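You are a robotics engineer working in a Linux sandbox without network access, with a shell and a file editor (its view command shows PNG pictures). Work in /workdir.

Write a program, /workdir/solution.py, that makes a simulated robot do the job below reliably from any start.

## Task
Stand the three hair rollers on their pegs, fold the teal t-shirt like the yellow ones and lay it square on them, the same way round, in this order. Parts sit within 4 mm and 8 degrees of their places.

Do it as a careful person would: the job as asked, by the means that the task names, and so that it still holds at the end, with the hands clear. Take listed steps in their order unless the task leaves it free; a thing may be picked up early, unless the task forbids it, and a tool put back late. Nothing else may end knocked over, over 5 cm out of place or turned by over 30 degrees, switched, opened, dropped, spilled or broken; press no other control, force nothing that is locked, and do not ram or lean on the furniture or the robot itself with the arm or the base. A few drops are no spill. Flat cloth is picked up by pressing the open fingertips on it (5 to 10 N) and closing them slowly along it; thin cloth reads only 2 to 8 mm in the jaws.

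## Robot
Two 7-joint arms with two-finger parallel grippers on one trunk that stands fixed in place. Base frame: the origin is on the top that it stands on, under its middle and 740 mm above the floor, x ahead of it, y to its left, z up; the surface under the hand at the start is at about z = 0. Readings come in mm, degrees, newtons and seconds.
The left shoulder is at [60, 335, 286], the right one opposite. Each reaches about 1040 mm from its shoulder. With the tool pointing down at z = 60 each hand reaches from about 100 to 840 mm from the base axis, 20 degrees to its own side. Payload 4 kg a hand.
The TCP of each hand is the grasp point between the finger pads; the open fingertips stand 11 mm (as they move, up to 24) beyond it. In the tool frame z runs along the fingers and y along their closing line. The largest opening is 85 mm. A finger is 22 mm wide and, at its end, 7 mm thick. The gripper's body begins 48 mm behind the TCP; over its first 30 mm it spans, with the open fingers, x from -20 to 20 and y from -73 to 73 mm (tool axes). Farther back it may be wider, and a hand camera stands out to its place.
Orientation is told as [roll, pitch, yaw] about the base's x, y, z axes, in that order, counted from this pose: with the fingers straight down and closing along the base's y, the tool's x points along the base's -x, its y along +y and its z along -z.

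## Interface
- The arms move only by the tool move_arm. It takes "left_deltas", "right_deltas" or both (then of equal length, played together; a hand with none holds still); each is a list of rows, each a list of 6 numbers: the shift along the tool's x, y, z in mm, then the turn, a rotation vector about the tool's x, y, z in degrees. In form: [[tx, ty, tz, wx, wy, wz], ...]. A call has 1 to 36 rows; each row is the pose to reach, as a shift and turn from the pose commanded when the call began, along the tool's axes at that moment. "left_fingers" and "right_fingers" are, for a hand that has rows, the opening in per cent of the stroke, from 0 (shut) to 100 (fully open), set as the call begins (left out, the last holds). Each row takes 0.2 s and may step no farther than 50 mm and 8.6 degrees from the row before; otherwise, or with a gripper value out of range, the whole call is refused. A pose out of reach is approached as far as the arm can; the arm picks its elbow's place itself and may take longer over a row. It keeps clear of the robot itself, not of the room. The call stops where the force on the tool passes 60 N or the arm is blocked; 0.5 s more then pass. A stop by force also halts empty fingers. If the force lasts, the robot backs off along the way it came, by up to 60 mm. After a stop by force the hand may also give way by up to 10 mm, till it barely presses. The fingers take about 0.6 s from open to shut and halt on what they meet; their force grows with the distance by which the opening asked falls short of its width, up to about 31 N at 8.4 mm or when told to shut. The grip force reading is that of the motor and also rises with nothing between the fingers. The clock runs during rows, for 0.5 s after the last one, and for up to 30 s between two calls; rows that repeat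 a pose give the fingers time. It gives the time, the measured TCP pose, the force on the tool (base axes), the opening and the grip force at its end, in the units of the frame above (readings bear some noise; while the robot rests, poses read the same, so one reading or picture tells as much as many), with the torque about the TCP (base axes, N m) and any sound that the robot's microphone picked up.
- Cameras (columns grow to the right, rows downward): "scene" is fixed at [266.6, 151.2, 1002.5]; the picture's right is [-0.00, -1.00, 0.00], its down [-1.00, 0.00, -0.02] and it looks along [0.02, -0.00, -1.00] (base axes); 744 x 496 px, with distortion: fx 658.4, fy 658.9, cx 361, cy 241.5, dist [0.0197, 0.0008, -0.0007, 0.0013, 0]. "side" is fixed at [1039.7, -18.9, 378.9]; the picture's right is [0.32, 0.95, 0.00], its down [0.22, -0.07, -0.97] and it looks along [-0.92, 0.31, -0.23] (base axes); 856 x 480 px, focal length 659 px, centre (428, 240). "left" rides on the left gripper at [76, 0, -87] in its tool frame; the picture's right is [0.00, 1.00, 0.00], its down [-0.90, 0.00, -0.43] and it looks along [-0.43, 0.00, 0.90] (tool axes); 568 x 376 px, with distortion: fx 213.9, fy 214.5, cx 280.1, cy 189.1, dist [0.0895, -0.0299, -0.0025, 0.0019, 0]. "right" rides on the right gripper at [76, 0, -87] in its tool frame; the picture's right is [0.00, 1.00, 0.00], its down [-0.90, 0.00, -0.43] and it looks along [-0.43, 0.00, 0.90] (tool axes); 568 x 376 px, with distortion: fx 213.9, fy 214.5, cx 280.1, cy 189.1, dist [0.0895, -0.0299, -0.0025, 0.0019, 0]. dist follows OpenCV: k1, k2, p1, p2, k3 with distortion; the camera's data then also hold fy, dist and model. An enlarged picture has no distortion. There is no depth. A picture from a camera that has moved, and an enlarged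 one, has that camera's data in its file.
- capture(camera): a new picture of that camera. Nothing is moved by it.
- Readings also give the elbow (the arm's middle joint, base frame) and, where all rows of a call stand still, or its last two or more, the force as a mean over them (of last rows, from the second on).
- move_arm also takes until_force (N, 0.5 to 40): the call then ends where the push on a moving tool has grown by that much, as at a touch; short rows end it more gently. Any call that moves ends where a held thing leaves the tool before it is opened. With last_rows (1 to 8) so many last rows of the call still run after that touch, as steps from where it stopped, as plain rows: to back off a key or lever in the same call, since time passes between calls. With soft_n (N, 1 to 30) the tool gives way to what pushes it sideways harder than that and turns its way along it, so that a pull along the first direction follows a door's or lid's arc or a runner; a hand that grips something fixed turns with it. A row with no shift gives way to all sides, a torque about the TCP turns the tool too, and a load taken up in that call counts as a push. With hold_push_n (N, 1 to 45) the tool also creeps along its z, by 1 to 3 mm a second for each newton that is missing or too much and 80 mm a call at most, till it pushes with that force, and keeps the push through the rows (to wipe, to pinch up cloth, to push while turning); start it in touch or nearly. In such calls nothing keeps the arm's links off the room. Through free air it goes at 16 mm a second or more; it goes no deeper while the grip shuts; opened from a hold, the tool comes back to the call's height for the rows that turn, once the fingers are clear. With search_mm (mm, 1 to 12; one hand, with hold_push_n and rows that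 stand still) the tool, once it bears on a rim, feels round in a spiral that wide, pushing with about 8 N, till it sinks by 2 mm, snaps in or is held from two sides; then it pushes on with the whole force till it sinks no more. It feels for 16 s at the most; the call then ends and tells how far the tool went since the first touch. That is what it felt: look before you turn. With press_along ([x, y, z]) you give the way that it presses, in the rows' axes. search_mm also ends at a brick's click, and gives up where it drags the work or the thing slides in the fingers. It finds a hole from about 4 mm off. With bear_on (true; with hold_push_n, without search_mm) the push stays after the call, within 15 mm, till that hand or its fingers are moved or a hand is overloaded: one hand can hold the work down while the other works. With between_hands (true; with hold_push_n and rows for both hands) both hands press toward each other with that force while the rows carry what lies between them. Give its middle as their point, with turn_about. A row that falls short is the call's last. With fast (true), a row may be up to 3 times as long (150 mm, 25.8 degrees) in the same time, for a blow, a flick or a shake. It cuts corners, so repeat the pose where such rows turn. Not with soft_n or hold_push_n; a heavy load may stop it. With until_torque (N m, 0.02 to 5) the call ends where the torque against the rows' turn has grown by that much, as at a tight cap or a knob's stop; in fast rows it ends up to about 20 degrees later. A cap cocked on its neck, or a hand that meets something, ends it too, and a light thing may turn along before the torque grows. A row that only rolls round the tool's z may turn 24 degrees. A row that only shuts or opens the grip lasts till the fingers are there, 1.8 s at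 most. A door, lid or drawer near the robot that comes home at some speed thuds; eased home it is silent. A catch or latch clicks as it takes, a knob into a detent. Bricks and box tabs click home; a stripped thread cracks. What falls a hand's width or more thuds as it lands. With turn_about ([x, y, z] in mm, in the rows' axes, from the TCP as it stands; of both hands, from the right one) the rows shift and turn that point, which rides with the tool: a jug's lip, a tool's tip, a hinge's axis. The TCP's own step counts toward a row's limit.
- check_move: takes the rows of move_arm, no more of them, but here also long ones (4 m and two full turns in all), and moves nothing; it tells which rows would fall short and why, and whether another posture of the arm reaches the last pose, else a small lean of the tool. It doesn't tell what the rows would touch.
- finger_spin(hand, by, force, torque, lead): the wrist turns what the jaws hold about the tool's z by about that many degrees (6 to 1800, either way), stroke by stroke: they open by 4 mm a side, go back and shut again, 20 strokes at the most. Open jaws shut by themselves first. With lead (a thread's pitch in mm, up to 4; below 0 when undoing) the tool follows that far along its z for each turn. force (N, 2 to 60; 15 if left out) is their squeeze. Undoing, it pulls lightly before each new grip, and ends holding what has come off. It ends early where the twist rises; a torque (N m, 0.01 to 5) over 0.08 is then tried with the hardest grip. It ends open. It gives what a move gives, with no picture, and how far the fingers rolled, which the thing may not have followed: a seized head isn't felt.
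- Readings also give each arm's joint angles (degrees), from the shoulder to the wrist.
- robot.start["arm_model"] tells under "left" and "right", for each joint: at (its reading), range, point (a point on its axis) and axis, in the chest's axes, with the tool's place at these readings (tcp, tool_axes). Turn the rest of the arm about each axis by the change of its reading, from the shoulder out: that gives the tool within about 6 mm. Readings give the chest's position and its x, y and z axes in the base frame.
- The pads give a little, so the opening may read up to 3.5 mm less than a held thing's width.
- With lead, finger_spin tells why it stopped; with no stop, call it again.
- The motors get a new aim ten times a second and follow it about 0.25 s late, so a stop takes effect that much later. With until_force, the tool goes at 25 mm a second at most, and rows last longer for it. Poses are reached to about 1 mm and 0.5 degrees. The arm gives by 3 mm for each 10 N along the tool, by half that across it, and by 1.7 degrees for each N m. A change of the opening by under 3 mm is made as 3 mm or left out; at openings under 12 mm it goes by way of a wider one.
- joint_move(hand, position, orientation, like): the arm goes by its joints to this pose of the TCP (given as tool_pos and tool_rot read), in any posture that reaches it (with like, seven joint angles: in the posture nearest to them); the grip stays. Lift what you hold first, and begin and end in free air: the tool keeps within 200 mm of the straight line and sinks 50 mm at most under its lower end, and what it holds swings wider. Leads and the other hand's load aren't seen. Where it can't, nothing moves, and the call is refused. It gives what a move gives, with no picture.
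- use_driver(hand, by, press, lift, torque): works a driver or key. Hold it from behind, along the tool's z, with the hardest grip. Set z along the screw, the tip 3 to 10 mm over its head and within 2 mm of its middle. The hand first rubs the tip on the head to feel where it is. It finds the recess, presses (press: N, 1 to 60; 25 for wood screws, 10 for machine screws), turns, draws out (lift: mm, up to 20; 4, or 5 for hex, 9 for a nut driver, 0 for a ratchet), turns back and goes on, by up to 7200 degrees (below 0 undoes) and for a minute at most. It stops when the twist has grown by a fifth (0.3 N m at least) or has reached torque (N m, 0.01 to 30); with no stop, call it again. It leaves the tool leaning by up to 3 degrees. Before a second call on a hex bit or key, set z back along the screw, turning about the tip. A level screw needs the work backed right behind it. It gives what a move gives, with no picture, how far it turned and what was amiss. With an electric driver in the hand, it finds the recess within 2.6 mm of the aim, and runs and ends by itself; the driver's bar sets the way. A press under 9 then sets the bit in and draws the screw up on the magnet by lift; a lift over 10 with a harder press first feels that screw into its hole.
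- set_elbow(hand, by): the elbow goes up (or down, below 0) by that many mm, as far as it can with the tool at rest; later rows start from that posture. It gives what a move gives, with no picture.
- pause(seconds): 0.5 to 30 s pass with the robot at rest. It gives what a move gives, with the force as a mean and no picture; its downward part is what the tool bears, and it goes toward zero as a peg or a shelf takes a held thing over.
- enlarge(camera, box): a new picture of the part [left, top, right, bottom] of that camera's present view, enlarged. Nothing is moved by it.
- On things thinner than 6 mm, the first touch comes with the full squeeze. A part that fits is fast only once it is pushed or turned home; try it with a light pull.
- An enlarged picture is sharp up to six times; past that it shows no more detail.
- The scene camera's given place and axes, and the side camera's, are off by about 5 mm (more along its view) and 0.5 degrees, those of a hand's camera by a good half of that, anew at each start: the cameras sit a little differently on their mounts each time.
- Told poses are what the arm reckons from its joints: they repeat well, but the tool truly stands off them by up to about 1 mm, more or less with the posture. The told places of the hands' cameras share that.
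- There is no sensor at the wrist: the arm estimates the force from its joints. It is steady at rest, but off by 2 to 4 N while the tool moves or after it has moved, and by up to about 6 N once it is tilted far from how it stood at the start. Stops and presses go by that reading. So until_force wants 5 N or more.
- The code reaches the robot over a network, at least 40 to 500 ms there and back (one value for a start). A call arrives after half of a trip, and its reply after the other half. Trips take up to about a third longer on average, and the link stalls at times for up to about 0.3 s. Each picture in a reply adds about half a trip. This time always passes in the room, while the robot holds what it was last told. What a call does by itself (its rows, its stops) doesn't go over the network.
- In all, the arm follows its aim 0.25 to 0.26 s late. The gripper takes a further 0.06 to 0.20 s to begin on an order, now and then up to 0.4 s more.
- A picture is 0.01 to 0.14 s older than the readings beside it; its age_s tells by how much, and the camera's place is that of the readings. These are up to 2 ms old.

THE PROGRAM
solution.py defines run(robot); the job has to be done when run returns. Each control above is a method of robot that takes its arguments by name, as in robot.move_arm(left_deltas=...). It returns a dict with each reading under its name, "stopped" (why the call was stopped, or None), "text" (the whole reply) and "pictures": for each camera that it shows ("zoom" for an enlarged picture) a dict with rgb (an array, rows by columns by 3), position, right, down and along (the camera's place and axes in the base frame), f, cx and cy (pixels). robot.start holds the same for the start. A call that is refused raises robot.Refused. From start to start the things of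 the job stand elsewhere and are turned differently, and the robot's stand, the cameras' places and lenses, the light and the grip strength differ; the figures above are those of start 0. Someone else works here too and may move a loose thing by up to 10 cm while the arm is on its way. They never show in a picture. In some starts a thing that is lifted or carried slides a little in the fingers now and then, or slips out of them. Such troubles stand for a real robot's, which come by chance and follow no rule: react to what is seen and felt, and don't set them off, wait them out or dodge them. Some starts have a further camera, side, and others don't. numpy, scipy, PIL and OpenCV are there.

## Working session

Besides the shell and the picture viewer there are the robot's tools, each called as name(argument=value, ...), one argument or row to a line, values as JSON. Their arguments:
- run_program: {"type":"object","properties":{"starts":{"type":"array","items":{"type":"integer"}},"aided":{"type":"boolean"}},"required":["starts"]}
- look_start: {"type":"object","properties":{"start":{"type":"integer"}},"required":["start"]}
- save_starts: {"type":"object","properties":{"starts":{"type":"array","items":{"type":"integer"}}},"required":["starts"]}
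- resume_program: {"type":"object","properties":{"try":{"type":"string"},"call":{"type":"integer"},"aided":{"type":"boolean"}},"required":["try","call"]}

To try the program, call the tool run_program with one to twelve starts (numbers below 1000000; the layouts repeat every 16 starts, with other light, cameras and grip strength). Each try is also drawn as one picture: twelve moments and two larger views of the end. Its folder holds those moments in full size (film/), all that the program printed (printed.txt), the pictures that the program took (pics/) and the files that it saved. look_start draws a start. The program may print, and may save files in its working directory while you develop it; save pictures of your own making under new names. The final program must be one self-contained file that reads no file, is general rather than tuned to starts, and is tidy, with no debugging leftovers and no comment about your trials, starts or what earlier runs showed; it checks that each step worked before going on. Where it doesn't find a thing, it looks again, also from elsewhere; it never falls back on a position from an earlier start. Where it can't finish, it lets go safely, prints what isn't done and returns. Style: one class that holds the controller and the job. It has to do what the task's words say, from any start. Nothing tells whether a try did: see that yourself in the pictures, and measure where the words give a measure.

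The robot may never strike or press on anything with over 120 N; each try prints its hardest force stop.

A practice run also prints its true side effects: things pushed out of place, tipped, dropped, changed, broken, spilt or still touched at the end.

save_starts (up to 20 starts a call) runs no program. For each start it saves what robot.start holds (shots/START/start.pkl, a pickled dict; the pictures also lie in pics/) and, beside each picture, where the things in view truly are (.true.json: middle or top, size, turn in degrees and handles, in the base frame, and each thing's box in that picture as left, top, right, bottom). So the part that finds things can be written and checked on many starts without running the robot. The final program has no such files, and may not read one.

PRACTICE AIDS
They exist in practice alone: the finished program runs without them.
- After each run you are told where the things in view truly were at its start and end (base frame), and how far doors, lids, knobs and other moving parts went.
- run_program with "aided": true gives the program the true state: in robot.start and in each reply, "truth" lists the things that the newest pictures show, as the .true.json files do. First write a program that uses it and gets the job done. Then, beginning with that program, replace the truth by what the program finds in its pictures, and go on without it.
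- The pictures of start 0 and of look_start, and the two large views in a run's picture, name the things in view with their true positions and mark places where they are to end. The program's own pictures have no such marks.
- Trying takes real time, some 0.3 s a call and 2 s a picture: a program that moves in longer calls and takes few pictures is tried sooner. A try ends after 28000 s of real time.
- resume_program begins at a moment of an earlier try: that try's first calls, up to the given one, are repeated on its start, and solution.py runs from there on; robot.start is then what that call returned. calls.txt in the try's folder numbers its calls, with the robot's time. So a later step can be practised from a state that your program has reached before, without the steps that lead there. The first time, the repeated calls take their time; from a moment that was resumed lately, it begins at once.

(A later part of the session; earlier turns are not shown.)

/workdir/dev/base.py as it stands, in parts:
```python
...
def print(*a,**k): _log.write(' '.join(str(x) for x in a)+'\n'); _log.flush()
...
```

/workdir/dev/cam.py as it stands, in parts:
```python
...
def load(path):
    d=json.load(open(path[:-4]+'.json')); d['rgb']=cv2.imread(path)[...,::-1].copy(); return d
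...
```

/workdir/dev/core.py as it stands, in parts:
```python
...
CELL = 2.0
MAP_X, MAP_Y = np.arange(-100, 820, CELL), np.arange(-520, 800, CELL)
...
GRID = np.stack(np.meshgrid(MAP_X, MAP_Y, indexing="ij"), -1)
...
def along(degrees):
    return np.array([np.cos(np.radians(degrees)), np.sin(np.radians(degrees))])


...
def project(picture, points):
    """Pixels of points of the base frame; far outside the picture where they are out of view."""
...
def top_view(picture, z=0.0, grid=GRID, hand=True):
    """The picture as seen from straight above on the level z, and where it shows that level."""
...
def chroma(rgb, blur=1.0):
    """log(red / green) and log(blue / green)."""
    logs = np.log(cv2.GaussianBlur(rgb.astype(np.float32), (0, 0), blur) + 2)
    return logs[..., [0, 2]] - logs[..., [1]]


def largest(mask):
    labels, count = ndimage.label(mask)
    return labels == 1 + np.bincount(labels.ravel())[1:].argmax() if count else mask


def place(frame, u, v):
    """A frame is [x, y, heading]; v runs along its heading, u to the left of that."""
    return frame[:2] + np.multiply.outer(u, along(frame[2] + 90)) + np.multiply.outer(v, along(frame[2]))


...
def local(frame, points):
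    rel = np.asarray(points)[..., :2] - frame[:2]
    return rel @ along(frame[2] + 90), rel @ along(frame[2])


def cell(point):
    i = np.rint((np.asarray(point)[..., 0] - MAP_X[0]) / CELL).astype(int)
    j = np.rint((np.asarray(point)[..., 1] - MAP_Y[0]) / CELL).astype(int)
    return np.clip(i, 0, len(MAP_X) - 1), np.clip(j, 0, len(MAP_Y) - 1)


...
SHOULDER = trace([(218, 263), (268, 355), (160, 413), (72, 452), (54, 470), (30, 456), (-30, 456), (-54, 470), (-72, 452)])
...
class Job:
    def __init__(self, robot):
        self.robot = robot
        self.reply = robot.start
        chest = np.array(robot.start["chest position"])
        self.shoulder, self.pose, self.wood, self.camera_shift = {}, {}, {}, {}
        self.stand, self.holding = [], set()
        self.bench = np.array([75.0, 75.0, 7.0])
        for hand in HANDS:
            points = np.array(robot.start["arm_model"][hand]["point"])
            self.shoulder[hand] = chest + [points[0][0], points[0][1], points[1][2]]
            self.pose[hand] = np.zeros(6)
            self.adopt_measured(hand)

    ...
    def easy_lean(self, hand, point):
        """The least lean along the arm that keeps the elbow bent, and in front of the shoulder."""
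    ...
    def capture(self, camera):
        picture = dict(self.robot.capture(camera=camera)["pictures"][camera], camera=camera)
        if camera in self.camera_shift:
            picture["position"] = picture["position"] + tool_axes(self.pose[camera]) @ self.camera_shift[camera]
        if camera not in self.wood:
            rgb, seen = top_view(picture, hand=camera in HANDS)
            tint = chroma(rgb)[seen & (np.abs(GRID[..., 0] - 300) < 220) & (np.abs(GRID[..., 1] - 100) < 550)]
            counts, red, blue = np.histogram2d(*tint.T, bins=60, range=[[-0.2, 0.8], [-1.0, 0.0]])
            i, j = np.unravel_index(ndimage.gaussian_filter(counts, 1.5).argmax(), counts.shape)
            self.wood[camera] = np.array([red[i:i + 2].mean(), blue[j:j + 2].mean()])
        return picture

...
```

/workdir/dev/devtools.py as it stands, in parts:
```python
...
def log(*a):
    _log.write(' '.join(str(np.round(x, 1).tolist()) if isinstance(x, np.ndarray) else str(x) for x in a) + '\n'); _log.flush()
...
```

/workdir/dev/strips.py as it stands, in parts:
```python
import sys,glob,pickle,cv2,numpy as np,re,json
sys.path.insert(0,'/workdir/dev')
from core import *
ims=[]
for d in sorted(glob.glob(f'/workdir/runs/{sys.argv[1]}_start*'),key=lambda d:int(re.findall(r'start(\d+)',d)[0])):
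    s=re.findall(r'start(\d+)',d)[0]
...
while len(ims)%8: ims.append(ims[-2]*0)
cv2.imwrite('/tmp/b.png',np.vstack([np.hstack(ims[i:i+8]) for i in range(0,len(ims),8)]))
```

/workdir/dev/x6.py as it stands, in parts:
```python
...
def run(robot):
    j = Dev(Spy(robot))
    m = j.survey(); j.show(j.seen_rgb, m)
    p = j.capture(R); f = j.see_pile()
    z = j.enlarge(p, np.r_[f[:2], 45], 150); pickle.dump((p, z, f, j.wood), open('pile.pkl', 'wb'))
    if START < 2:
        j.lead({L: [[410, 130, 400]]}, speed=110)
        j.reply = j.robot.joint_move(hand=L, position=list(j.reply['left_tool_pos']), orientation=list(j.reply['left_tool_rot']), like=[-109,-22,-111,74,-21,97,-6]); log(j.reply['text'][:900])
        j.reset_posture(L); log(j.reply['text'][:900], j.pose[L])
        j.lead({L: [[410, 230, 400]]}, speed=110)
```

```bash
cd /workdir; sed -n '/^#143 /,/^#158 /p' runs/022_start16/log.txt | cut -c1-420; python3 dev/sheet.py 022 6:14 16 0.75 4
```

```text
#143 move n=5 t=271.4 dt=3.0 real=40 R 417,54,50 F-1,0,1 w36.4 E308,-148 J37,47,-16,88,17,47,-86 
#144 move n=2 t=272.4 dt=1.0 real=9 R 418,55,26 F-1,-1,4 w36.4 E315,-138 J38,50,-16,89,17,44,-86 
#145 move n=3 t=274.8 dt=2.4 real=30 R 417,54,28 F0,0,3 w3.6 E314,-139 J38,49,-16,89,17,44,-86 
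#146 move n=10 t=277.4 dt=2.6 real=37 L 479,315,468 F1,-1,-2 w3.6 E191,192 J-137,-26,-98,61,-30,108,41 R 480,-16,471 F-2,-1,1 w3.2 E243,-266 J21,28,-35,44,19,102,-16 
#147 move n=6 t=279.6 dt=2.2 real=36 L 479,345,469 F0,-4,-4 w4.1 E195,202 J-140,-25,-98,62,-30,107,45 R 480,-45,471 F1,2,-1 w3.6 E231,-285 J17,25,-35,48,17,100,-14 stopped in row 2 (right hand): the force on the tool changed by as much as was asked; the commanded pose now l
span 389.31
#148 capture scene [[481, -37, 100], [492, 279, 74], [456, 337, 364], [494, -37, 453]] [504, 216, 408] 0.1
HELD l=slv?1(108) r=slv?2(24)
#149 move n=2 t=281.5 dt=1.9 real=24 L 450,301,400 F1,-1,-1 w3.6 E171,165 J-128,-27,-95,76,-27,100,42 R 421,37,400 F-0,-1,0 w3.2 E253,-224 J30,32,-34,51,18,101,-26 
#150 move n=4 t=283.9 dt=2.4 real=32 L 450,302,402 F1,-1,-1 w70.7 E171,166 J-128,-27,-95,76,-27,100,42 
#151 move n=8 t=286.8 dt=2.9 real=39 L 449,491,402 F-0,-2,-1 w85.2 E261,247 J-161,-30,-99,70,-30,102,53 R 411,249,677 F-1,-2,-1 w3.2 E188,-230 J40,23,-42,40,28,64,-11 
#152 move n=7 t=287.8 dt=1.0 real=8 R 411,250,647 F-2,-3,-0 w3.2 E183,-248 J36,21,-42,49,27,56,-12  right hand out of reach, approached as far as the arm can: row 1 (row 1: the arm would meet the other arm; short by 50.0 mm and 0.0 degrees)
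#153 move n=17 t=289.3 dt=1.5 real=11 L 449,491,402 F-0,-2,-1 w85.2 E261,247 J-161,-30,-99,70,-30,102,53 R 410,246,642 F-2,-3,-1 w3.2 E185,-243 J38,22,-42,47,27,60,-13  right hand out of reach, approached as far as the arm can: row 1 (row 1: the arm would meet the other arm; short by 10.0 mm and 4.0 degrees)
#154 move n=7 t=292.6 dt=3.3 real=23 L 444,327,362 F1,1,-1 w85.2 E145,231 J-137,-17,-118,84,-15,88,19  left hand out of reach, approached as far as the arm can: row 5 (row 5: the arm would meet the other arm; short by 31.0 mm and 0.0 degrees)
#155 capture left [[507, 241, 262], [414, 279, 90], [327, 272, 138], [424, 268, 641]] [424, 233, 365] 0.1
view 11 
#156 move n=5 t=294.9 dt=2.3 real=17 L 431,322,353 F1,0,-2 w35.5 E136,233 J-135,-16,-118,87,-14,86,20  left hand out of reach, approached as far as the arm can: row 1 (row 1: the arm would meet the other arm; short by 93.0 mm and 16.0 degrees)
#157 move n=36 t=295.7 dt=0.8 real=9 L 431,322,353 F1,0,-2 w35.5 E136,233 J-135,-16,-118,87,-14,86,20  left hand out of reach, approached as far as the arm can: row 1 (row 1: the arm would meet the other arm; short by 13.0 mm and 2.0 degrees)
#158 move n=3 t=296.9 dt=1.2 real=9 L 431,322,357 F1,1,-2 w0.0 E135,234 J-135,-16,-118,86,-14,87,19 
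```

View /tmp/a.png

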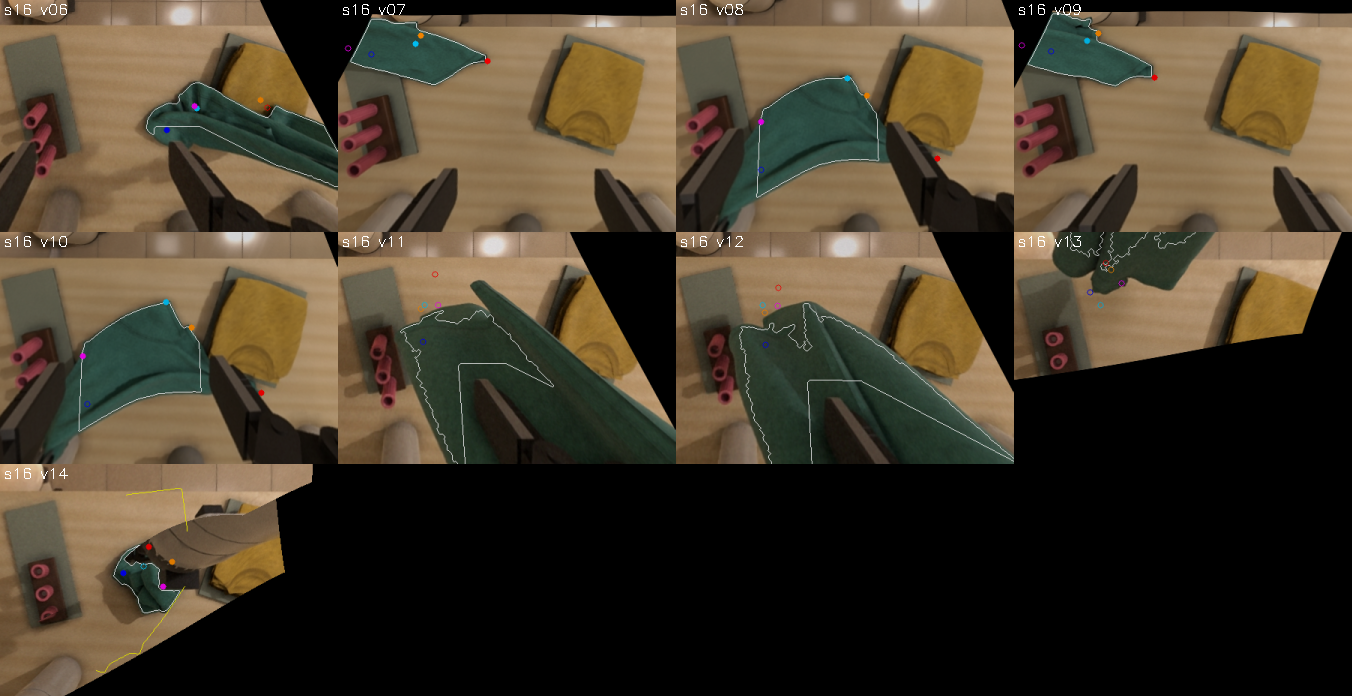

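```bash
cd /workdir; cat > dev/joints.py <<'E'
import sys,re
for l in open(f'/workdir/runs/{sys.argv[1]}_start{sys.argv[2]}/log.txt'):
    m=re.match(r'#(\d+) ',l)
    if m and int(sys.argv[4])<=int(m[1])<=int(sys.argv[5]):
        k=re.search(r' %s (\S+) F\S+ w(\S+) E(\S+) J(\S+)'%sys.argv[3],l)
        if k: print('#'+m[1],k[1],'E'+k[3],'J'+k[4],end=' | ')
print()
E
python3 dev/joints.py 022 16 L 62 146; echo; python3 dev/joints.py 022 22 L 104 137;  echo; python3 dev/joints.py 022 27 L 120 178
```

```text
#63 450,489,401 E160,368 J-18,15,6,72,-1,93,24 | #65 440,230,340 E144,322 J9,12,-7,87,2,81,-16 | #67 387,80,48 E336,275 J13,42,-36,111,39,39,43 | #68 389,81,25 E346,263 J14,45,-34,112,42,36,41 | #69 388,80,27 E345,262 J15,45,-34,112,42,36,40 | #70 450,299,401 E156,408 J-35,18,-57,76,15,94,97 | #72 338,9,678 E-74,312 J-10,-18,-29,74,-33,71,24 | #73 338,9,678 E-72,315 J-9,-18,-28,74,-32,70,23 | #74 510,438,310 E199,449 J-38,26,-40,78,17,82,-15 | #79 479,368,470 E147,407 J-38,17,-50,63,15,100,8 | #80 480,438,471 E147,428 J-45,19,-49,60,16,101,17 | #82 219,289,125 E167,393 J-27,18,-50,138,17,45,-22 | #84 219,268,190 E128,370 J-24,11,-52,127,8,64,-18 | #90 550,36,427 E299,265 J17,37,-41,40,26,101,-49 | #91 586,40,426 E303,272 J15,37,-40,40,27,96,-47 | #92 570,-136,441 E288,207 J30,38,-38,39,29,79,-60 | #94 508,265,35 E351,406 J-13,46,-33,104,37,40,-48 | #95 508,264,125 E300,409 J-17,37,-39,100,29,52,-42 | #96 410,129,398 E187,353 J-7,18,-53,75,15,93,-44 | #98 216,79,286 E146,325 J9,12,-59,104,10,78,-71 | #100 450,488,399 E140,424 J-46,18,-35,72,10,93,13 | #104 449,490,399 E140,424 J-47,18,-35,72,10,93,13 | #106 441,230,339 E161,371 J-18,16,-43,87,11,81,-26 | #108 300,87,47 E312,264 J16,39,-41,125,49,33,-17 | #109 300,87,25 E322,248 J19,41,-37,126,53,29,-19 | #110 300,87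,27 E321,248 J19,41,-37,126,53,30,-19 | #111 450,298,399 E165,438 J-42,22,-71,77,21,94,52 | #113 339,10,678 E-84,274 J-24,-21,-32,74,-42,75,30 | #114 339,9,678 E-83,277 J-23,-21,-32,74,-42,74,29 | #115 510,439,309 E294,209 J-155,-38,-103,78,-37,91,34 | #120 480,364,469 E190,219 J-144,-23,-104,62,-26,105,44 | #121 480,422,468 E211,240 J-154,-24,-105,61,-28,105,53 | #123 223,287,124 E118,119 J-109,-30,-99,138,-30,54,47 | #125 222,266,189 E67,118 J-95,-29,-89,127,-21,72,34 | #128 342,8,677 E-84,226 J-38,-24,-35,73,-52,80,35 | #129 342,9,677 E-84,231 J-37,-24,-35,73,-51,80,34 | #130 510,443,312 E299,205 J-155,-39,-101,78,-38,92,35 | #135 480,360,470 E198,211 J-143,-25,-101,61,-28,107,44 | #136 480,416,472 E212,230 J-151,-25,-101,61,-29,106,52 | #138 219,286,125 E116,106 J-107,-32,-95,138,-32,56,51 | #140 219,266,191 E67,101 J-94,-32,-86,127,-22,73,38 | #146 479,315,468 E191,192 J-137,-26,-98,61,-30,108,41 | 

#105 440,228,339 E165,375 J-19,16,-46,87,12,82,-27 | #107 329,78,48 E339,281 J11,43,-46,120,51,40,-6 | #108 329,77,25 E349,266 J14,45,-43,120,54,36,-10 | #109 329,77,27 E348,268 J14,45,-43,120,54,36,-9 | #110 449,298,400 E181,458 J-43,26,-78,76,25,97,56 | #112 340,9,680 E-84,232 J-36,-24,-34,73,-52,81,34 | #113 340,9,680 E-84,235 J-36,-24,-34,73,-51,80,34 | #114 508,438,309 E297,204 J-155,-39,-101,78,-38,92,35 | #119 479,368,469 E194,215 J-144,-24,-101,62,-28,106,46 | #120 478,430,469 E215,240 J-154,-24,-104,61,-28,106,54 | #122 218,287,126 E115,111 J-107,-32,-96,138,-30,55,49 | #124 219,267,191 E65,108 J-94,-31,-87,127,-22,73,36 | #130 480,358,468 E203,208 J-144,-26,-100,61,-29,108,45 | #131 480,394,470 E209,222 J-148,-25,-101,61,-29,107,50 | #133 450,302,399 E169,167 J-127,-27,-95,76,-27,100,41 | #134 451,301,402 E170,168 J-128,-27,-96,76,-27,100,41 | #135 449,490,400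 E258,248 J-161,-30,-100,71,-30,102,52 | #137 450,490,400 E258,249 J-161,-30,-100,70,-30,102,52 | 

#120 449,490,400 E141,424 J-46,18,-35,72,10,94,13 | #122 440,231,340 E160,370 J-18,15,-43,87,10,82,-26 | #124 331,43,49 E351,263 J14,46,-48,115,51,44,3 | #125 331,43,27 E358,250 J16,48,-45,115,54,41,1 | #126 332,42,29 E358,250 J16,48,-46,115,54,41,1 | #127 450,300,401 E186,465 J-44,27,-80,76,27,98,67 | #129 341,10,678 E-83,232 J-36,-24,-34,73,-52,80,34 | #130 341,9,680 E-82,232 J-37,-24,-35,73,-51,81,34 | #131 510,440,310 E298,205 J-155,-39,-101,78,-38,92,35 | #136 480,322,471 E188,199 J-138,-25,-100,61,-29,107,40 | #137 480,382,470 E200,221 J-146,-24,-102,62,-28,106,48 | #139 451,302,400 E166,173 J-128,-26,-97,76,-26,99,40 | #140 451,301,402 E166,174 J-128,-26,-98,76,-26,99,40 | #141 449,492,400 E255,251 J-162,-29,-102,71,-29,101,52 | #143 442,232,340 E149,118 J-116,-32,-92,86,-32,92,22 | #145 338,99,48 E149,74 J-113,-39,-136,121,-46,38,104 | #146 337,99,26 E165,66 J-115,-42,-139,122,-50,35,108 | #147 338,99,27 E167,70 J-116,-41,-140,122,-49,34,107 | #148 480,365,470 E204,209 J-144,-26,-99,61,-30,108,47 | #149 481,396,470 E214,222 J-149,-26,-100,61,-31,107,51 | #151 451,303,399 E173,161 J-127,-28,-94,76,-28,100,42 | #153 342,8,676 E-82,213 J-42,-25,-35,73,-54,83,36 | #154 343,8,676 E-81,209 J-42,-26,-35,73,-55,83,36 | #155 509,445,311 E304,203 J-155,-40,-99,78,-39,93,36 | #160 479,360,470 E202,204 J-142,-26,-98,61,-30,108,46 | #161 479,412,470 E218,225 J-150,-26,-99,61,-30,107,53 | #163 223,287,123 E123,85 J-107,-36,-92,138,-35,58,55 | #165 223,265,188 E71,77 J-95,-36,-83,127,-25,75,42 | #171 481,309,470 E193,182 J-136,-27,-95,61,-32,109,41 | #172 481,342,470 E200,195 J-140,-27,-96,62,-32,108,45 | #174 450,303,399 E173,157 J-126,-29,-92,77,-29,100,43 | #175 451,302,401 E174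,157 J-127,-29,-92,76,-29,101,43 | #176 449,493,401 E264,245 J-161,-31,-98,70,-31,102,54 | #178 449,492,402 E263,244 J-160,-31,-98,71,-31,102,54 | 
```

```bash
cd /workdir; python3 - <<'E'
import sys; sys.path.insert(0,'dev')
from core import *
import pickle
class R: start=pickle.load(open('shots/0/start.pkl','rb'))
j=Job(R)
def up(p,hand='left'):
    p=np.array(p,float); l=j.easy_lean(hand,p); lean=np.linalg.norm(l); rel=p-j.shoulder[hand]
    out=np.hypot(*rel[:2])-310*np.sin(np.radians(lean)); u=rel[2]+310*np.cos(np.radians(lean)); span=np.hypot(out,u)
    upper=90-np.degrees(np.arctan2(u,out)+np.arccos((421**2+span**2-314**2)/(2*421*span)))
    fore=np.degrees(np.arctan2(out-421*np.sin(np.radians(upper)),u-421*np.cos(np.radians(upper))))
    print(p,'d %.0f lean %.0f upper %.0f wrist %.0f span %.0f'%(np.hypot(*rel[:2]),lean,upper,180-lean-fore,span))
for p in ([340,10,680],[400,-40,680],[420,-60,680],[440,-80,680],[470,-80,680],[440,-80,660],[480,-100,660],[450,300,400],[440,150,540],[450,440,310],[480,315,470],[480,440,470],[220,265,190],[215,80,290],[240,280,300],[353,109,620]): up(p)
up([353,109,620],'right'); up([410,250,680],'right')
E
```

```text
[340.  10. 680.] d 425 lean 56 upper -14 wrist 64 span 592
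[400. -40. 680.] d 502 lean 56 upper -4 wrist 62 span 618
[420. -60. 680.] d 531 lean 56 upper -1 wrist 62 span 630
[440. -80. 680.] d 559 lean 56 upper 3 wrist 62 span 643
[470. -80. 680.] d 580 lean 56 upper 6 wrist 62 span 653
[440. -80. 660.] d 559 lean 51 upper 6 wrist 68 span 652
[ 480. -100.  660.] d 601 lean 51 upper 12 wrist 69 span 674
[450. 300. 400.] d 391 lean 0 upper 11 wrist 92 span 577
[440. 150. 540.] d 420 lean 16 upper 7 wrist 99 span 646
[450. 440. 310.] d 405 lean 0 upper 14 wrist 76 span 525
[480. 315. 470.] d 420 lean 5 upper 12 wrist 100 span 631
[480. 440. 470.] d 434 lean 6 upper 14 wrist 99 span 636
[220. 265. 190.] d 173 lean 18 upper -25 wrist 37 span 213
[215.  80. 290.] d 294 lean 8 upper -6 wrist 62 span 400
[240. 280. 300.] d 187 lean 27 upper -39 wrist 56 span 294
[353. 109. 620.] d 367 lean 41 upper -15 wrist 80 span 591
[353. 109. 620.] d 528 lean 41 upper 7 wrist 78 span 654
[410. 250. 680.] d 678 lean 59 upper 19 wrist 61 span 690
```

```bash
cd /workdir; cat > dev/zooms.py <<'E'
import sys,glob,pickle,cv2,numpy as np,re
sys.path.insert(0,'/workdir/dev')
from core import *
ims=[]
for f in sorted(glob.glob(f'/workdir/runs/{sys.argv[1]}_start*/z*.pkl')):
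    z,fr,face,n=pickle.load(open(f,'rb'))[:4]
    rgb,seen=top_view(z,4,place(fr,*np.meshgrid(np.arange(-125,125.),np.arange(340,500.))),hand=False)
    im=rgb[...,::-1].astype(np.float32); im=np.ascontiguousarray(np.clip(im*140/np.percentile(im[20:100,80:170,1],70),0,255).astype(np.uint8))
    im=cv2.resize(im,None,fx=1.5,fy=1.5)
    P=lambda u,v:(int((u+125)*1.5),int((v-340)*1.5))
    cv2.circle(im,P(*local(fr,n)),3,(255,0,255),-1)
    for u,v in SHOULDER: cv2.circle(im,P(u,v),1,(0,255,255),-1)
    cv2.putText(im,re.findall(r'start(\d+)',f)[0]+' '+f[-7:-4]+' '+'BF'[int(face)],(3,14),0,0.5,(255,255,255),1); ims.append(im)
while len(ims)%4: ims.append(ims[0]*0)
cv2.imwrite('/tmp/b.png',np.vstack([np.hstack(ims[i:i+4]) for i in range(0,len(ims),4)]))
E
python3 dev/zooms.py 022
```

```text
(no output)
```

View /tmp/b.png

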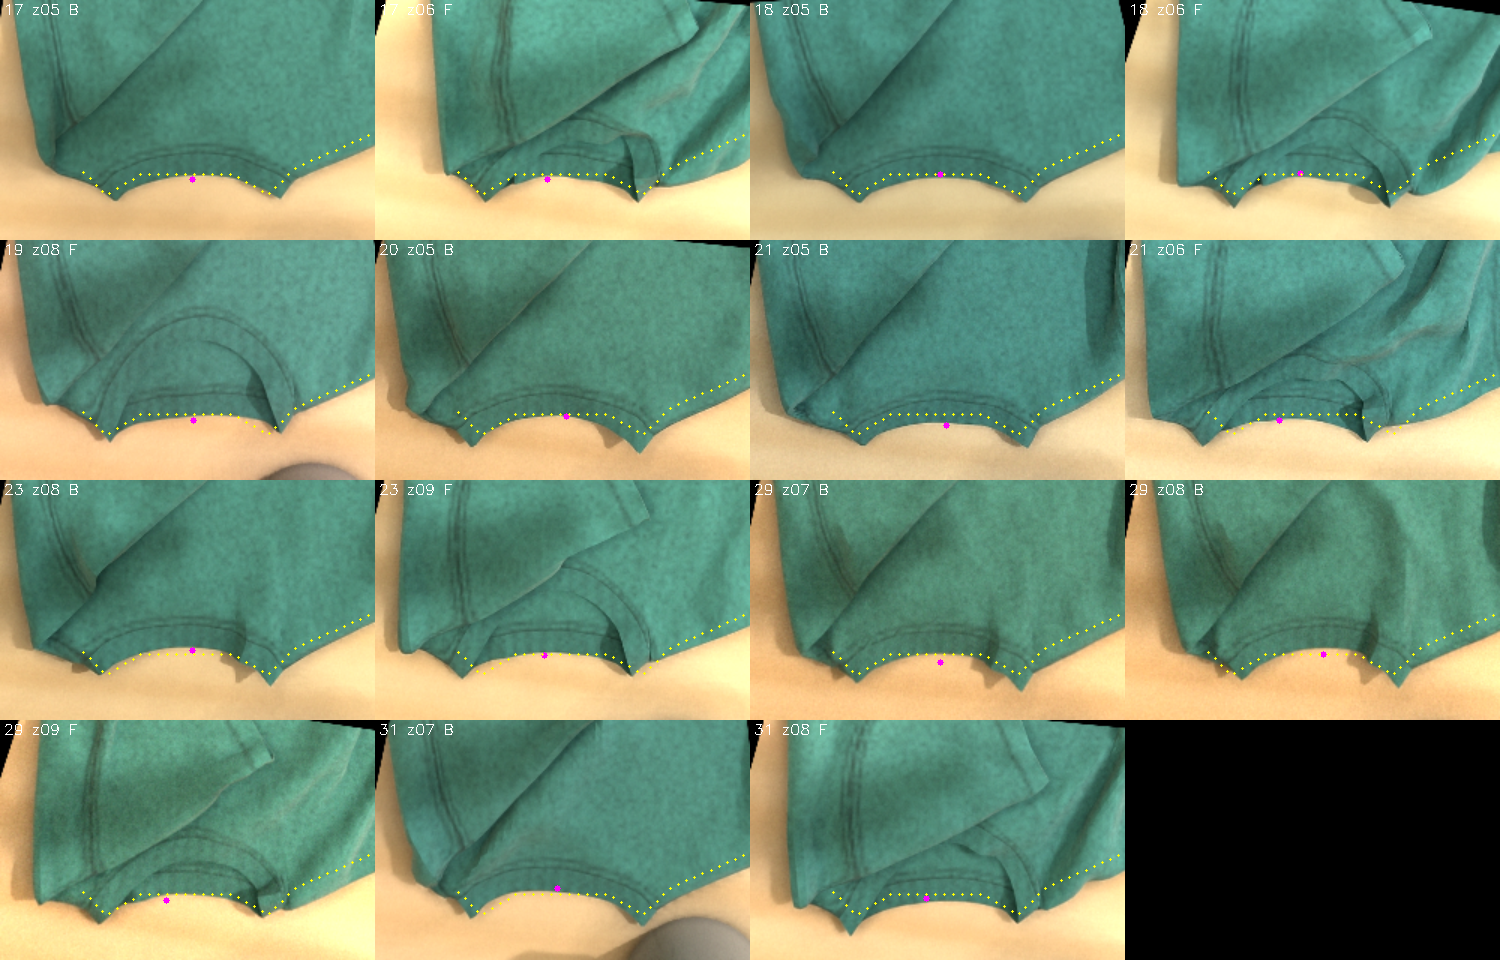

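```bash
cd /workdir; python3 - <<'E'
import glob,cv2,numpy as np,json,sys
sys.path.insert(0,'dev')
from core import *
ims=[]
for i in (-4,-3):
  for s in (17,18,19,23,29,31):
    f=sorted(glob.glob(f'runs/022_start{s}/pics/*side*.png'))[i]
    j=json.load(open(f'runs/022_start{s}/pics/000_side.json'))
    im=cv2.imread(f).astype(np.float32)
    p=project({k:np.array(v) if isinstance(v,list) else v for k,v in j.items()},[[345,100,190 if i==-3 else 20]])[0]
    w=500; x=int(np.clip(p[0]-w/2,0,im.shape[1]-w)); h=400 if i==-3 else 200; y=int(np.clip(p[1]-h/2,0,im.shape[0]-h))
    im=np.clip(im[y:y+h,x:x+w]*170/np.percentile(im[...,1],85),0,255).astype(np.uint8)
    cv2.putText(im,f's{s}',(3,14),0,0.5,(0,0,255),1); ims.append(im)
cv2.imwrite('/tmp/a.png',np.vstack([np.hstack(ims[i:i+3]) for i in range(0,len(ims),3)]))
E
```

```text
(no output)
```

View /tmp/a.png

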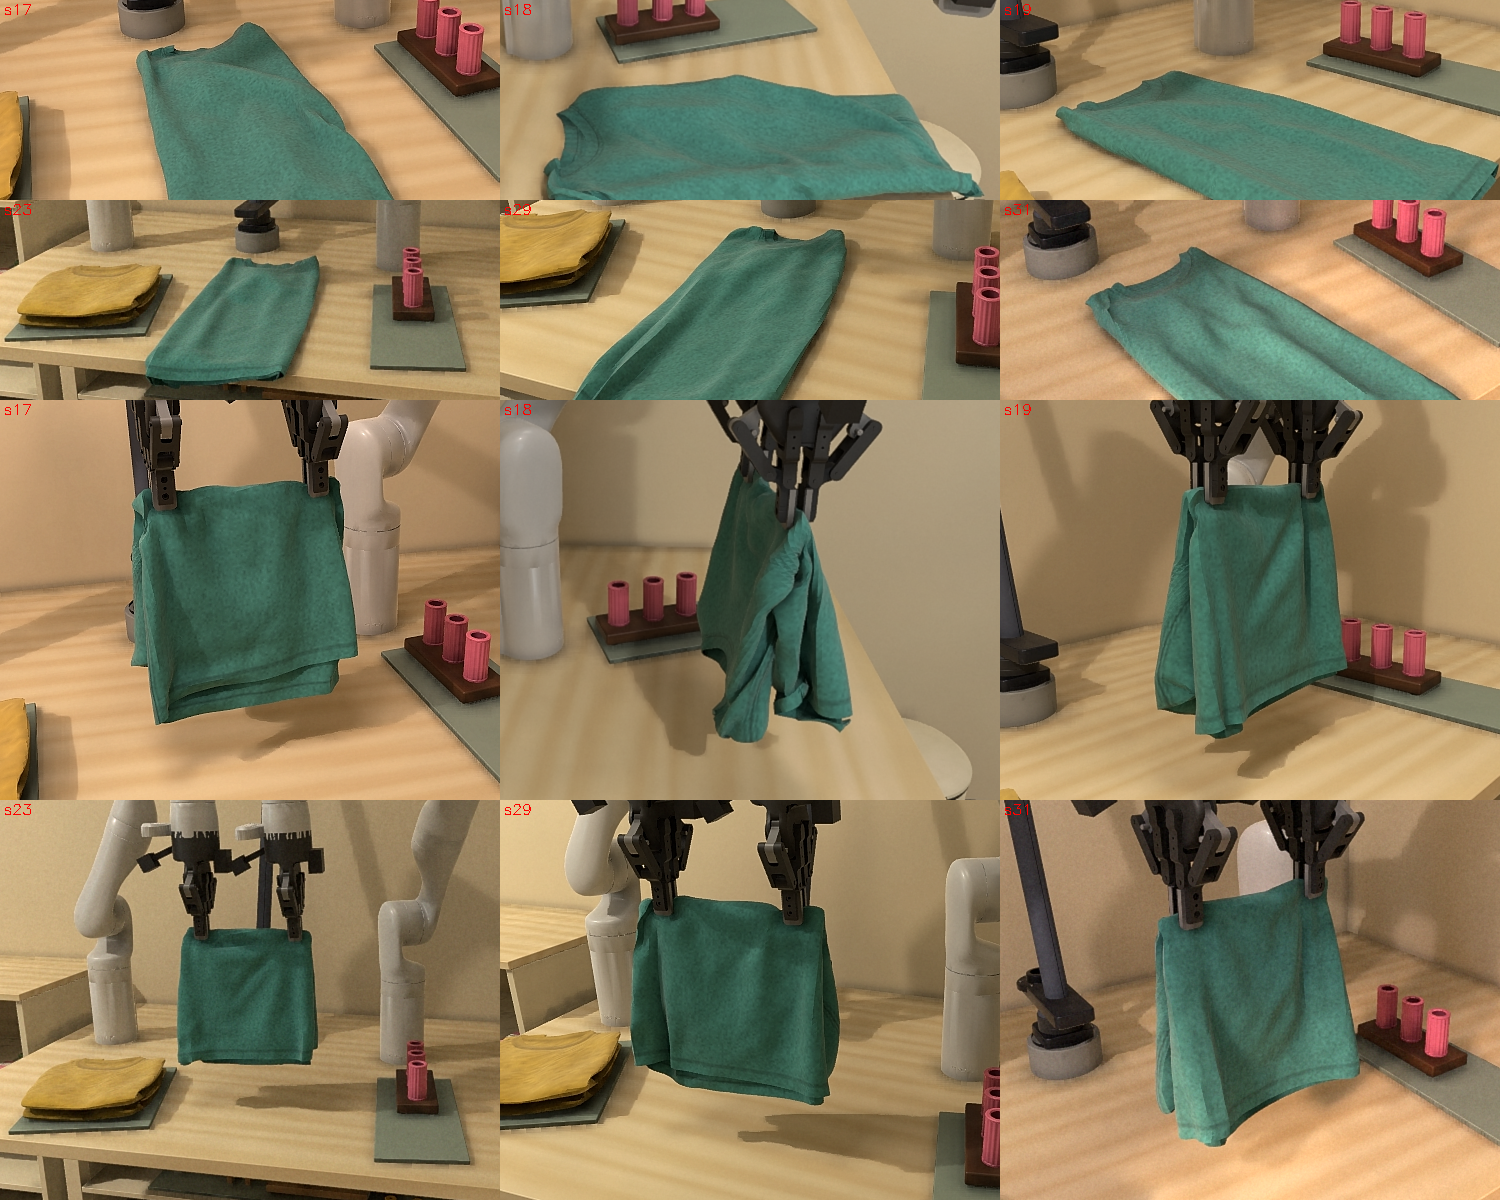

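```bash
cd /workdir; python3 - <<'E'
import sys; sys.path.insert(0,'dev')
from core import *
import pickle,json,glob
ims=[]
for s in (8,):
    st=pickle.load(open(f'shots/{s}/start.pkl','rb'))
    print(st['left_tool_pos'],st['right_tool_pos'],st['chest position'],list(st['pictures']))
    print([r for r in st['arm_model']['left']['range']])
    p=st['pictures']['scene']; im=np.ascontiguousarray(top_view(p,0,hand=False)[0][::-1,::-1,::-1])
    for x in range(0,801,200):
        for y in range(-400,801,200):
            q=(int((MAP_Y[-1]-y)/2),int((MAP_X[-1]-x)/2)); cv2.drawMarker(im,q,(255,255,255),0,6); cv2.putText(im,f'{x},{y}',q,0,0.3,(255,255,255))
    o=st['pictures'].get('side',st['pictures']['left'])['rgb'][...,::-1]
    o=cv2.resize(o,(int(o.shape[1]*460/o.shape[0]),460))
    cv2.imwrite('/tmp/a.png',np.hstack([im,o]))
    for f in glob.glob(f'shots/{s}/pics/*scene.true.json'):
        t=json.load(open(f))
        for x in (t if isinstance(t,list) else t.get('things',t)): print(x['name'],x.get('centre'),x.get('size'),x.get('yaw'))
E
```

```text
[460.2, 0.5, 377.1] [286.1, -360.0, 369.6] [0.1, 0.1, 285.8] ['scene', 'right', 'left', 'side']
[[-175.0, 175.0], [-126.0, 126.0], [-175.0, 175.0], [2.0, 145.0], [-175.0, 175.0], [-117.0, 117.0], [-175.0, 175.0]]
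roller stand [241.0, -157.0, 39.0] [70.0, 165.0, 62.0] -86.0
hair roller [115.0, -130.0, 39.0] [30.0, 28.0, 62.0] -86.0
hair roller [87.0, -203.0, 39.0] [30.0, 28.0, 62.0] -86.0
hair roller [40.0, -148.0, 39.0] [30.0, 28.0, 62.0] -86.0
teal t-shirt [174.0, 143.0, 36.0] None None
roller board [169.0, -162.0, 4.0] [140.0, 320.0, 8.0] -86.0
```

View /tmp/a.png

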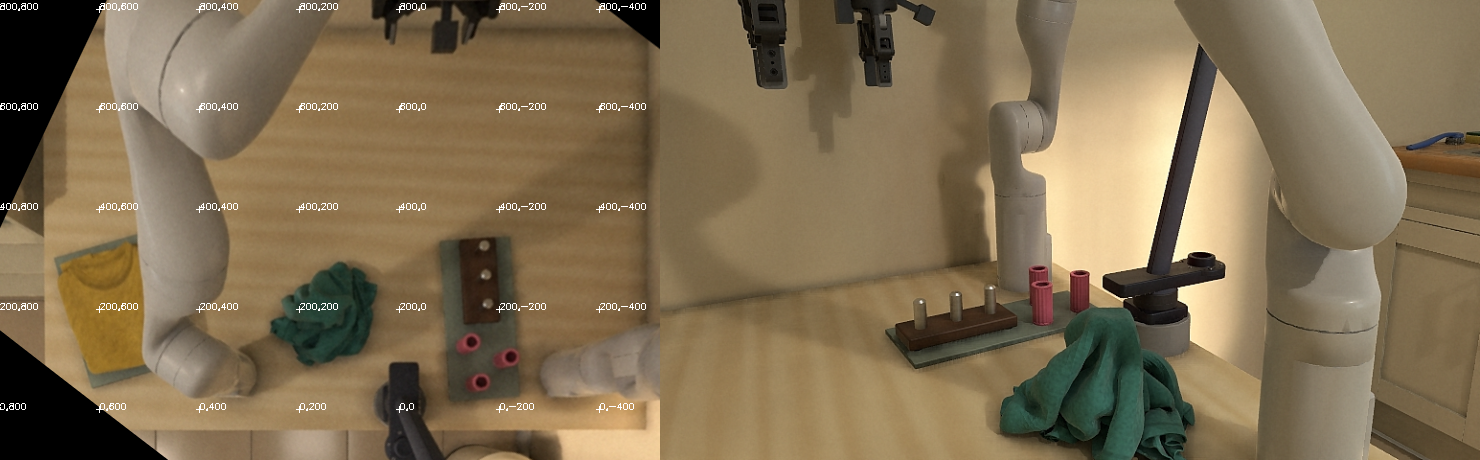

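```bash
cd /workdir; python3 - <<'E'
import sys; sys.path.insert(0,'dev')
from core import *
import pickle,glob
ims=[]
for s in (16,17,18,19,20,21,22,23,25,27,29,31):
    p=pickle.load(open(f'runs/022_start{s}/v01.pkl','rb')); rgb=p['rgb']; seen=rgb.sum(-1)>0
    tint=chroma(rgb)[seen & (np.abs(GRID[..., 0] - 300) < 220) & (np.abs(GRID[..., 1] - 100) < 550)]
    counts, red, blue = np.histogram2d(*tint.T, bins=60, range=[[-0.2, 0.8], [-1.0, 0.0]])
    i, j = np.unravel_index(ndimage.gaussian_filter(counts, 1.5).argmax(), counts.shape)
    wood=np.array([red[i:i + 2].mean(), blue[j:j + 2].mean()])
    red,blue=np.moveaxis(chroma(rgb)-wood,-1,0)
    t=(np.abs(red) < 0.15) & (np.abs(blue) < 0.13)&seen
    t=ndimage.binary_closing(ndimage.binary_opening(t),iterations=2)
    free=ndimage.binary_fill_holes(t|ndimage.binary_dilation(p['mask'],iterations=8))
    clear=largest(ndimage.distance_transform_edt(free)*CELL>22)
    im=np.ascontiguousarray(np.clip(rgb[...,::-1]*1.2,0,255).astype(np.uint8))
    cv2.drawContours(im, cv2.findContours(t.astype(np.uint8), cv2.RETR_LIST, cv2.CHAIN_APPROX_NONE)[0], -1, (255, 255, 255), 1)
    cv2.drawContours(im, cv2.findContours(clear.astype(np.uint8), cv2.RETR_LIST, cv2.CHAIN_APPROX_NONE)[0], -1, (0, 0, 255), 2)
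    print(s,MAP_X[np.nonzero(clear[:,cell([0,50])[1]])[0][[0,-1]]])
    ims.append(cv2.resize(im[::-1,::-1][60:420,60:640],None,fx=.65,fy=.65,interpolation=cv2.INTER_AREA))
cv2.imwrite('/tmp/a.png',np.vstack([np.hstack(ims[i:i+4]) for i in range(0,len(ims),4)]))
E
```

```text
16 [-74. 582.]
17 [-74. 586.]
18 [-74. 586.]
19 [-74. 582.]
20 [-74. 588.]
21 [-74. 584.]
22 [-74. 586.]
23 [-74. 582.]
25 [-74. 586.]
27 [-74. 588.]
29 [-74. 586.]
31 [-74. 588.]
```

View /tmp/a.png

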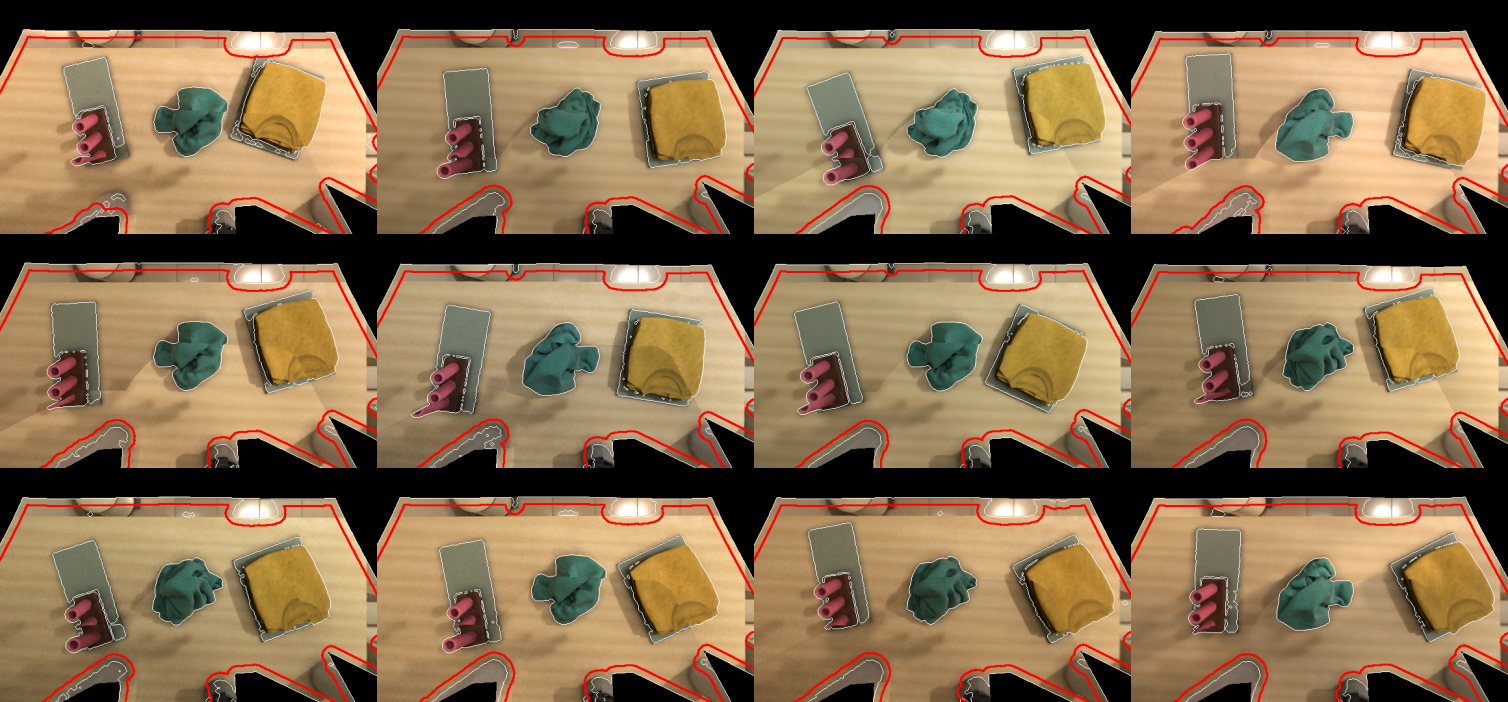

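```bash
cd /workdir; cat > /tmp/t.py <<'E'
import sys,glob,pickle,re,json,time
sys.path.insert(0,'/workdir/dev')
from core import *
def neckline(picture, frame, z, lo=-150, hi=-30, R=((55,60,65),(57,63))):
        steps = np.arange(-110.0, 111.0)
        rgb, seen = top_view(picture, z, place(frame, *np.meshgrid(steps, steps)), hand=False)
        level = cv2.GaussianBlur(np.log(rgb[..., 1] + np.float32(5)), (0, 0), 1.3)
        shifts = np.stack(np.meshgrid(np.arange(-33, 34, 1.5), np.arange(-24, 25, 1.5)), -1).reshape(-1, 1, 2)
        rays = along(np.linspace(lo, hi, 48)).T
        best = (0.0, 0.0)
        for radii in itertools.product(*R):
            inner, on, outer = (cv2.remap(level, *np.moveaxis(110 + shifts + rays * np.add(radii, d), -1, 0).astype(np.float32), cv2.INTER_LINEAR)
                                for d in (-5.5, 0, 5.5))
            dark = np.clip(np.minimum(inner, outer) - on, -0.03, 0.06).reshape(len(shifts), 8, -1).mean(2)
            scores = np.sort(dark, 1)[:, 2:6].mean(1)
            best = max(best, (scores.max(), *shifts[scores.argmax(), 0],*radii))
        return np.round(np.array(best)*[100,1,1,1,1],1).tolist()
for f in sorted(glob.glob('/workdir/runs/022_start*/z*.pkl')):
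    z,fr,face,n=pickle.load(open(f,'rb'))
    F=np.r_[place(fr,0,460),fr[2]]
    print(f[-15:-4],'BF'[int(face)],round(float(local(fr,n)[0])),neckline(z,F,4),neckline(z,F,4,-155,-25,((60,66,72),(57,63,69))))
for s,h in ((17,(334,-246,9)),(18,(380,-248,12)),(19,(337,-259,-11)),(21,(324,-187,-7)),(23,(383,-175,15)),(29,(329,-271,28)),(31,(337,-268,28))):
    z=pickle.load(open(f'/workdir/runs/022_start{s}/end.pkl','rb')); h=np.array(h,float)
    print(s,[neckline(z,np.r_[place(h+[0,0,k],0,112),h[2]+k],66,-155,-25,((60,66,72),(45,51,57,63,69))) for k in (180,0)])
E
python3 /tmp/t.py
```

```text
start17/z05 B 3 [2.3, -10.5, -15.0, 55.0, 63.0] [1.4, -10.5, -12.0, 60.0, 63.0]
start17/z06 F -10 [3.0, 18.0, 18.0, 55.0, 57.0] [2.1, 15.0, 18.0, 60.0, 57.0]
start18/z05 B 2 [1.2, 3.0, -22.5, 55.0, 63.0] [1.1, -1.5, -18.0, 60.0, 57.0]
start18/z06 F -8 [2.9, 15.0, 24.0, 55.0, 63.0] [1.9, 6.0, 19.5, 60.0, 63.0]
start19/z08 F 4 [5.4, 7.5, -13.5, 55.0, 57.0] [5.4, 9.0, -1.5, 60.0, 69.0]
start20/z05 B 2 [1.0, 1.5, -16.5, 60.0, 63.0] [1.3, 3.0, -9.0, 66.0, 69.0]
start21/z05 B 6 [1.6, -10.5, -12.0, 55.0, 63.0] [1.3, -10.5, -3.0, 60.0, 69.0]
start21/z06 F -22 [2.8, 0.0, 10.5, 55.0, 57.0] [2.5, -1.5, 13.5, 60.0, 57.0]
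start23/z08 B 4 [2.2, -12.0, -19.5, 55.0, 63.0] [1.9, -9.0, -15.0, 60.0, 69.0]
start23/z09 F -12 [4.2, -7.5, 16.5, 55.0, 63.0] [2.8, 4.5, 18.0, 60.0, 69.0]
start29/z07 B 2 [1.4, -4.5, -16.5, 55.0, 63.0] [1.2, -1.5, -10.5, 60.0, 69.0]
start29/z08 B 7 [1.9, 0.0, -19.5, 55.0, 63.0] [1.2, 7.5, -15.0, 66.0, 69.0]
start29/z09 F -14 [4.6, 6.0, 15.0, 60.0, 57.0] [4.1, 6.0, 15.0, 60.0, 57.0]
start31/z07 B -4 [1.0, 3.0, -22.5, 55.0, 57.0] [1.2, 7.5, -10.5, 66.0, 69.0]
start31/z08 F -7 [3.1, 7.5, 21.0, 55.0, 57.0] [3.1, 18.0, 24.0, 60.0, 63.0]
17 [[4.1, -1.5, 13.5, 60.0, 51.0], [0.5, 15.0, -3.0, 60.0, 69.0]]
18 [[4.6, -25.5, 12.0, 66.0, 45.0], [1.3, -13.5, -1.5, 66.0, 45.0]]
19 [[4.4, -18.0, 22.5, 60.0, 69.0], [0.7, -33.0, -10.5, 66.0, 63.0]]
21 [[1.6, -33.0, 6.0, 72.0, 45.0], [1.3, -33.0, -9.0, 72.0, 51.0]]
23 [[4.8, -7.5, 16.5, 60.0, 51.0], [0.3, 27.0, 3.0, 60.0, 63.0]]
29 [[3.3, -31.5, 21.0, 60.0, 63.0], [1.1, 10.5, 10.5, 72.0, 69.0]]Traceback (most recent call last):
  File "/tmp/t.py", line 24, in <module>
    print(s,[neckline(z,np.r_[place(h+[0,0,k],0,112),h[2]+k],66,-155,-25,((60,66,72),(45,51,57,63,69))) for k in (180,0)])
             ~~~~~~~~^^^^^^^^^^^^^^^^^^^^^^^^^^^^^^^^^^^^^^^^^^^^^^^^^^^^^^^^^^^^^^^^^^^^^^^^^^^^^^^^^^
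  File "/tmp/t.py", line 17, in neckline
    return np.round(np.array(best)*[100,1,1,1,1],1).tolist()
                    ~~~~~~~~~~~~~~^~~~~~~~~~~~~~
ValueError: operands could not be broadcast together with shapes (2,) (5,) 
```

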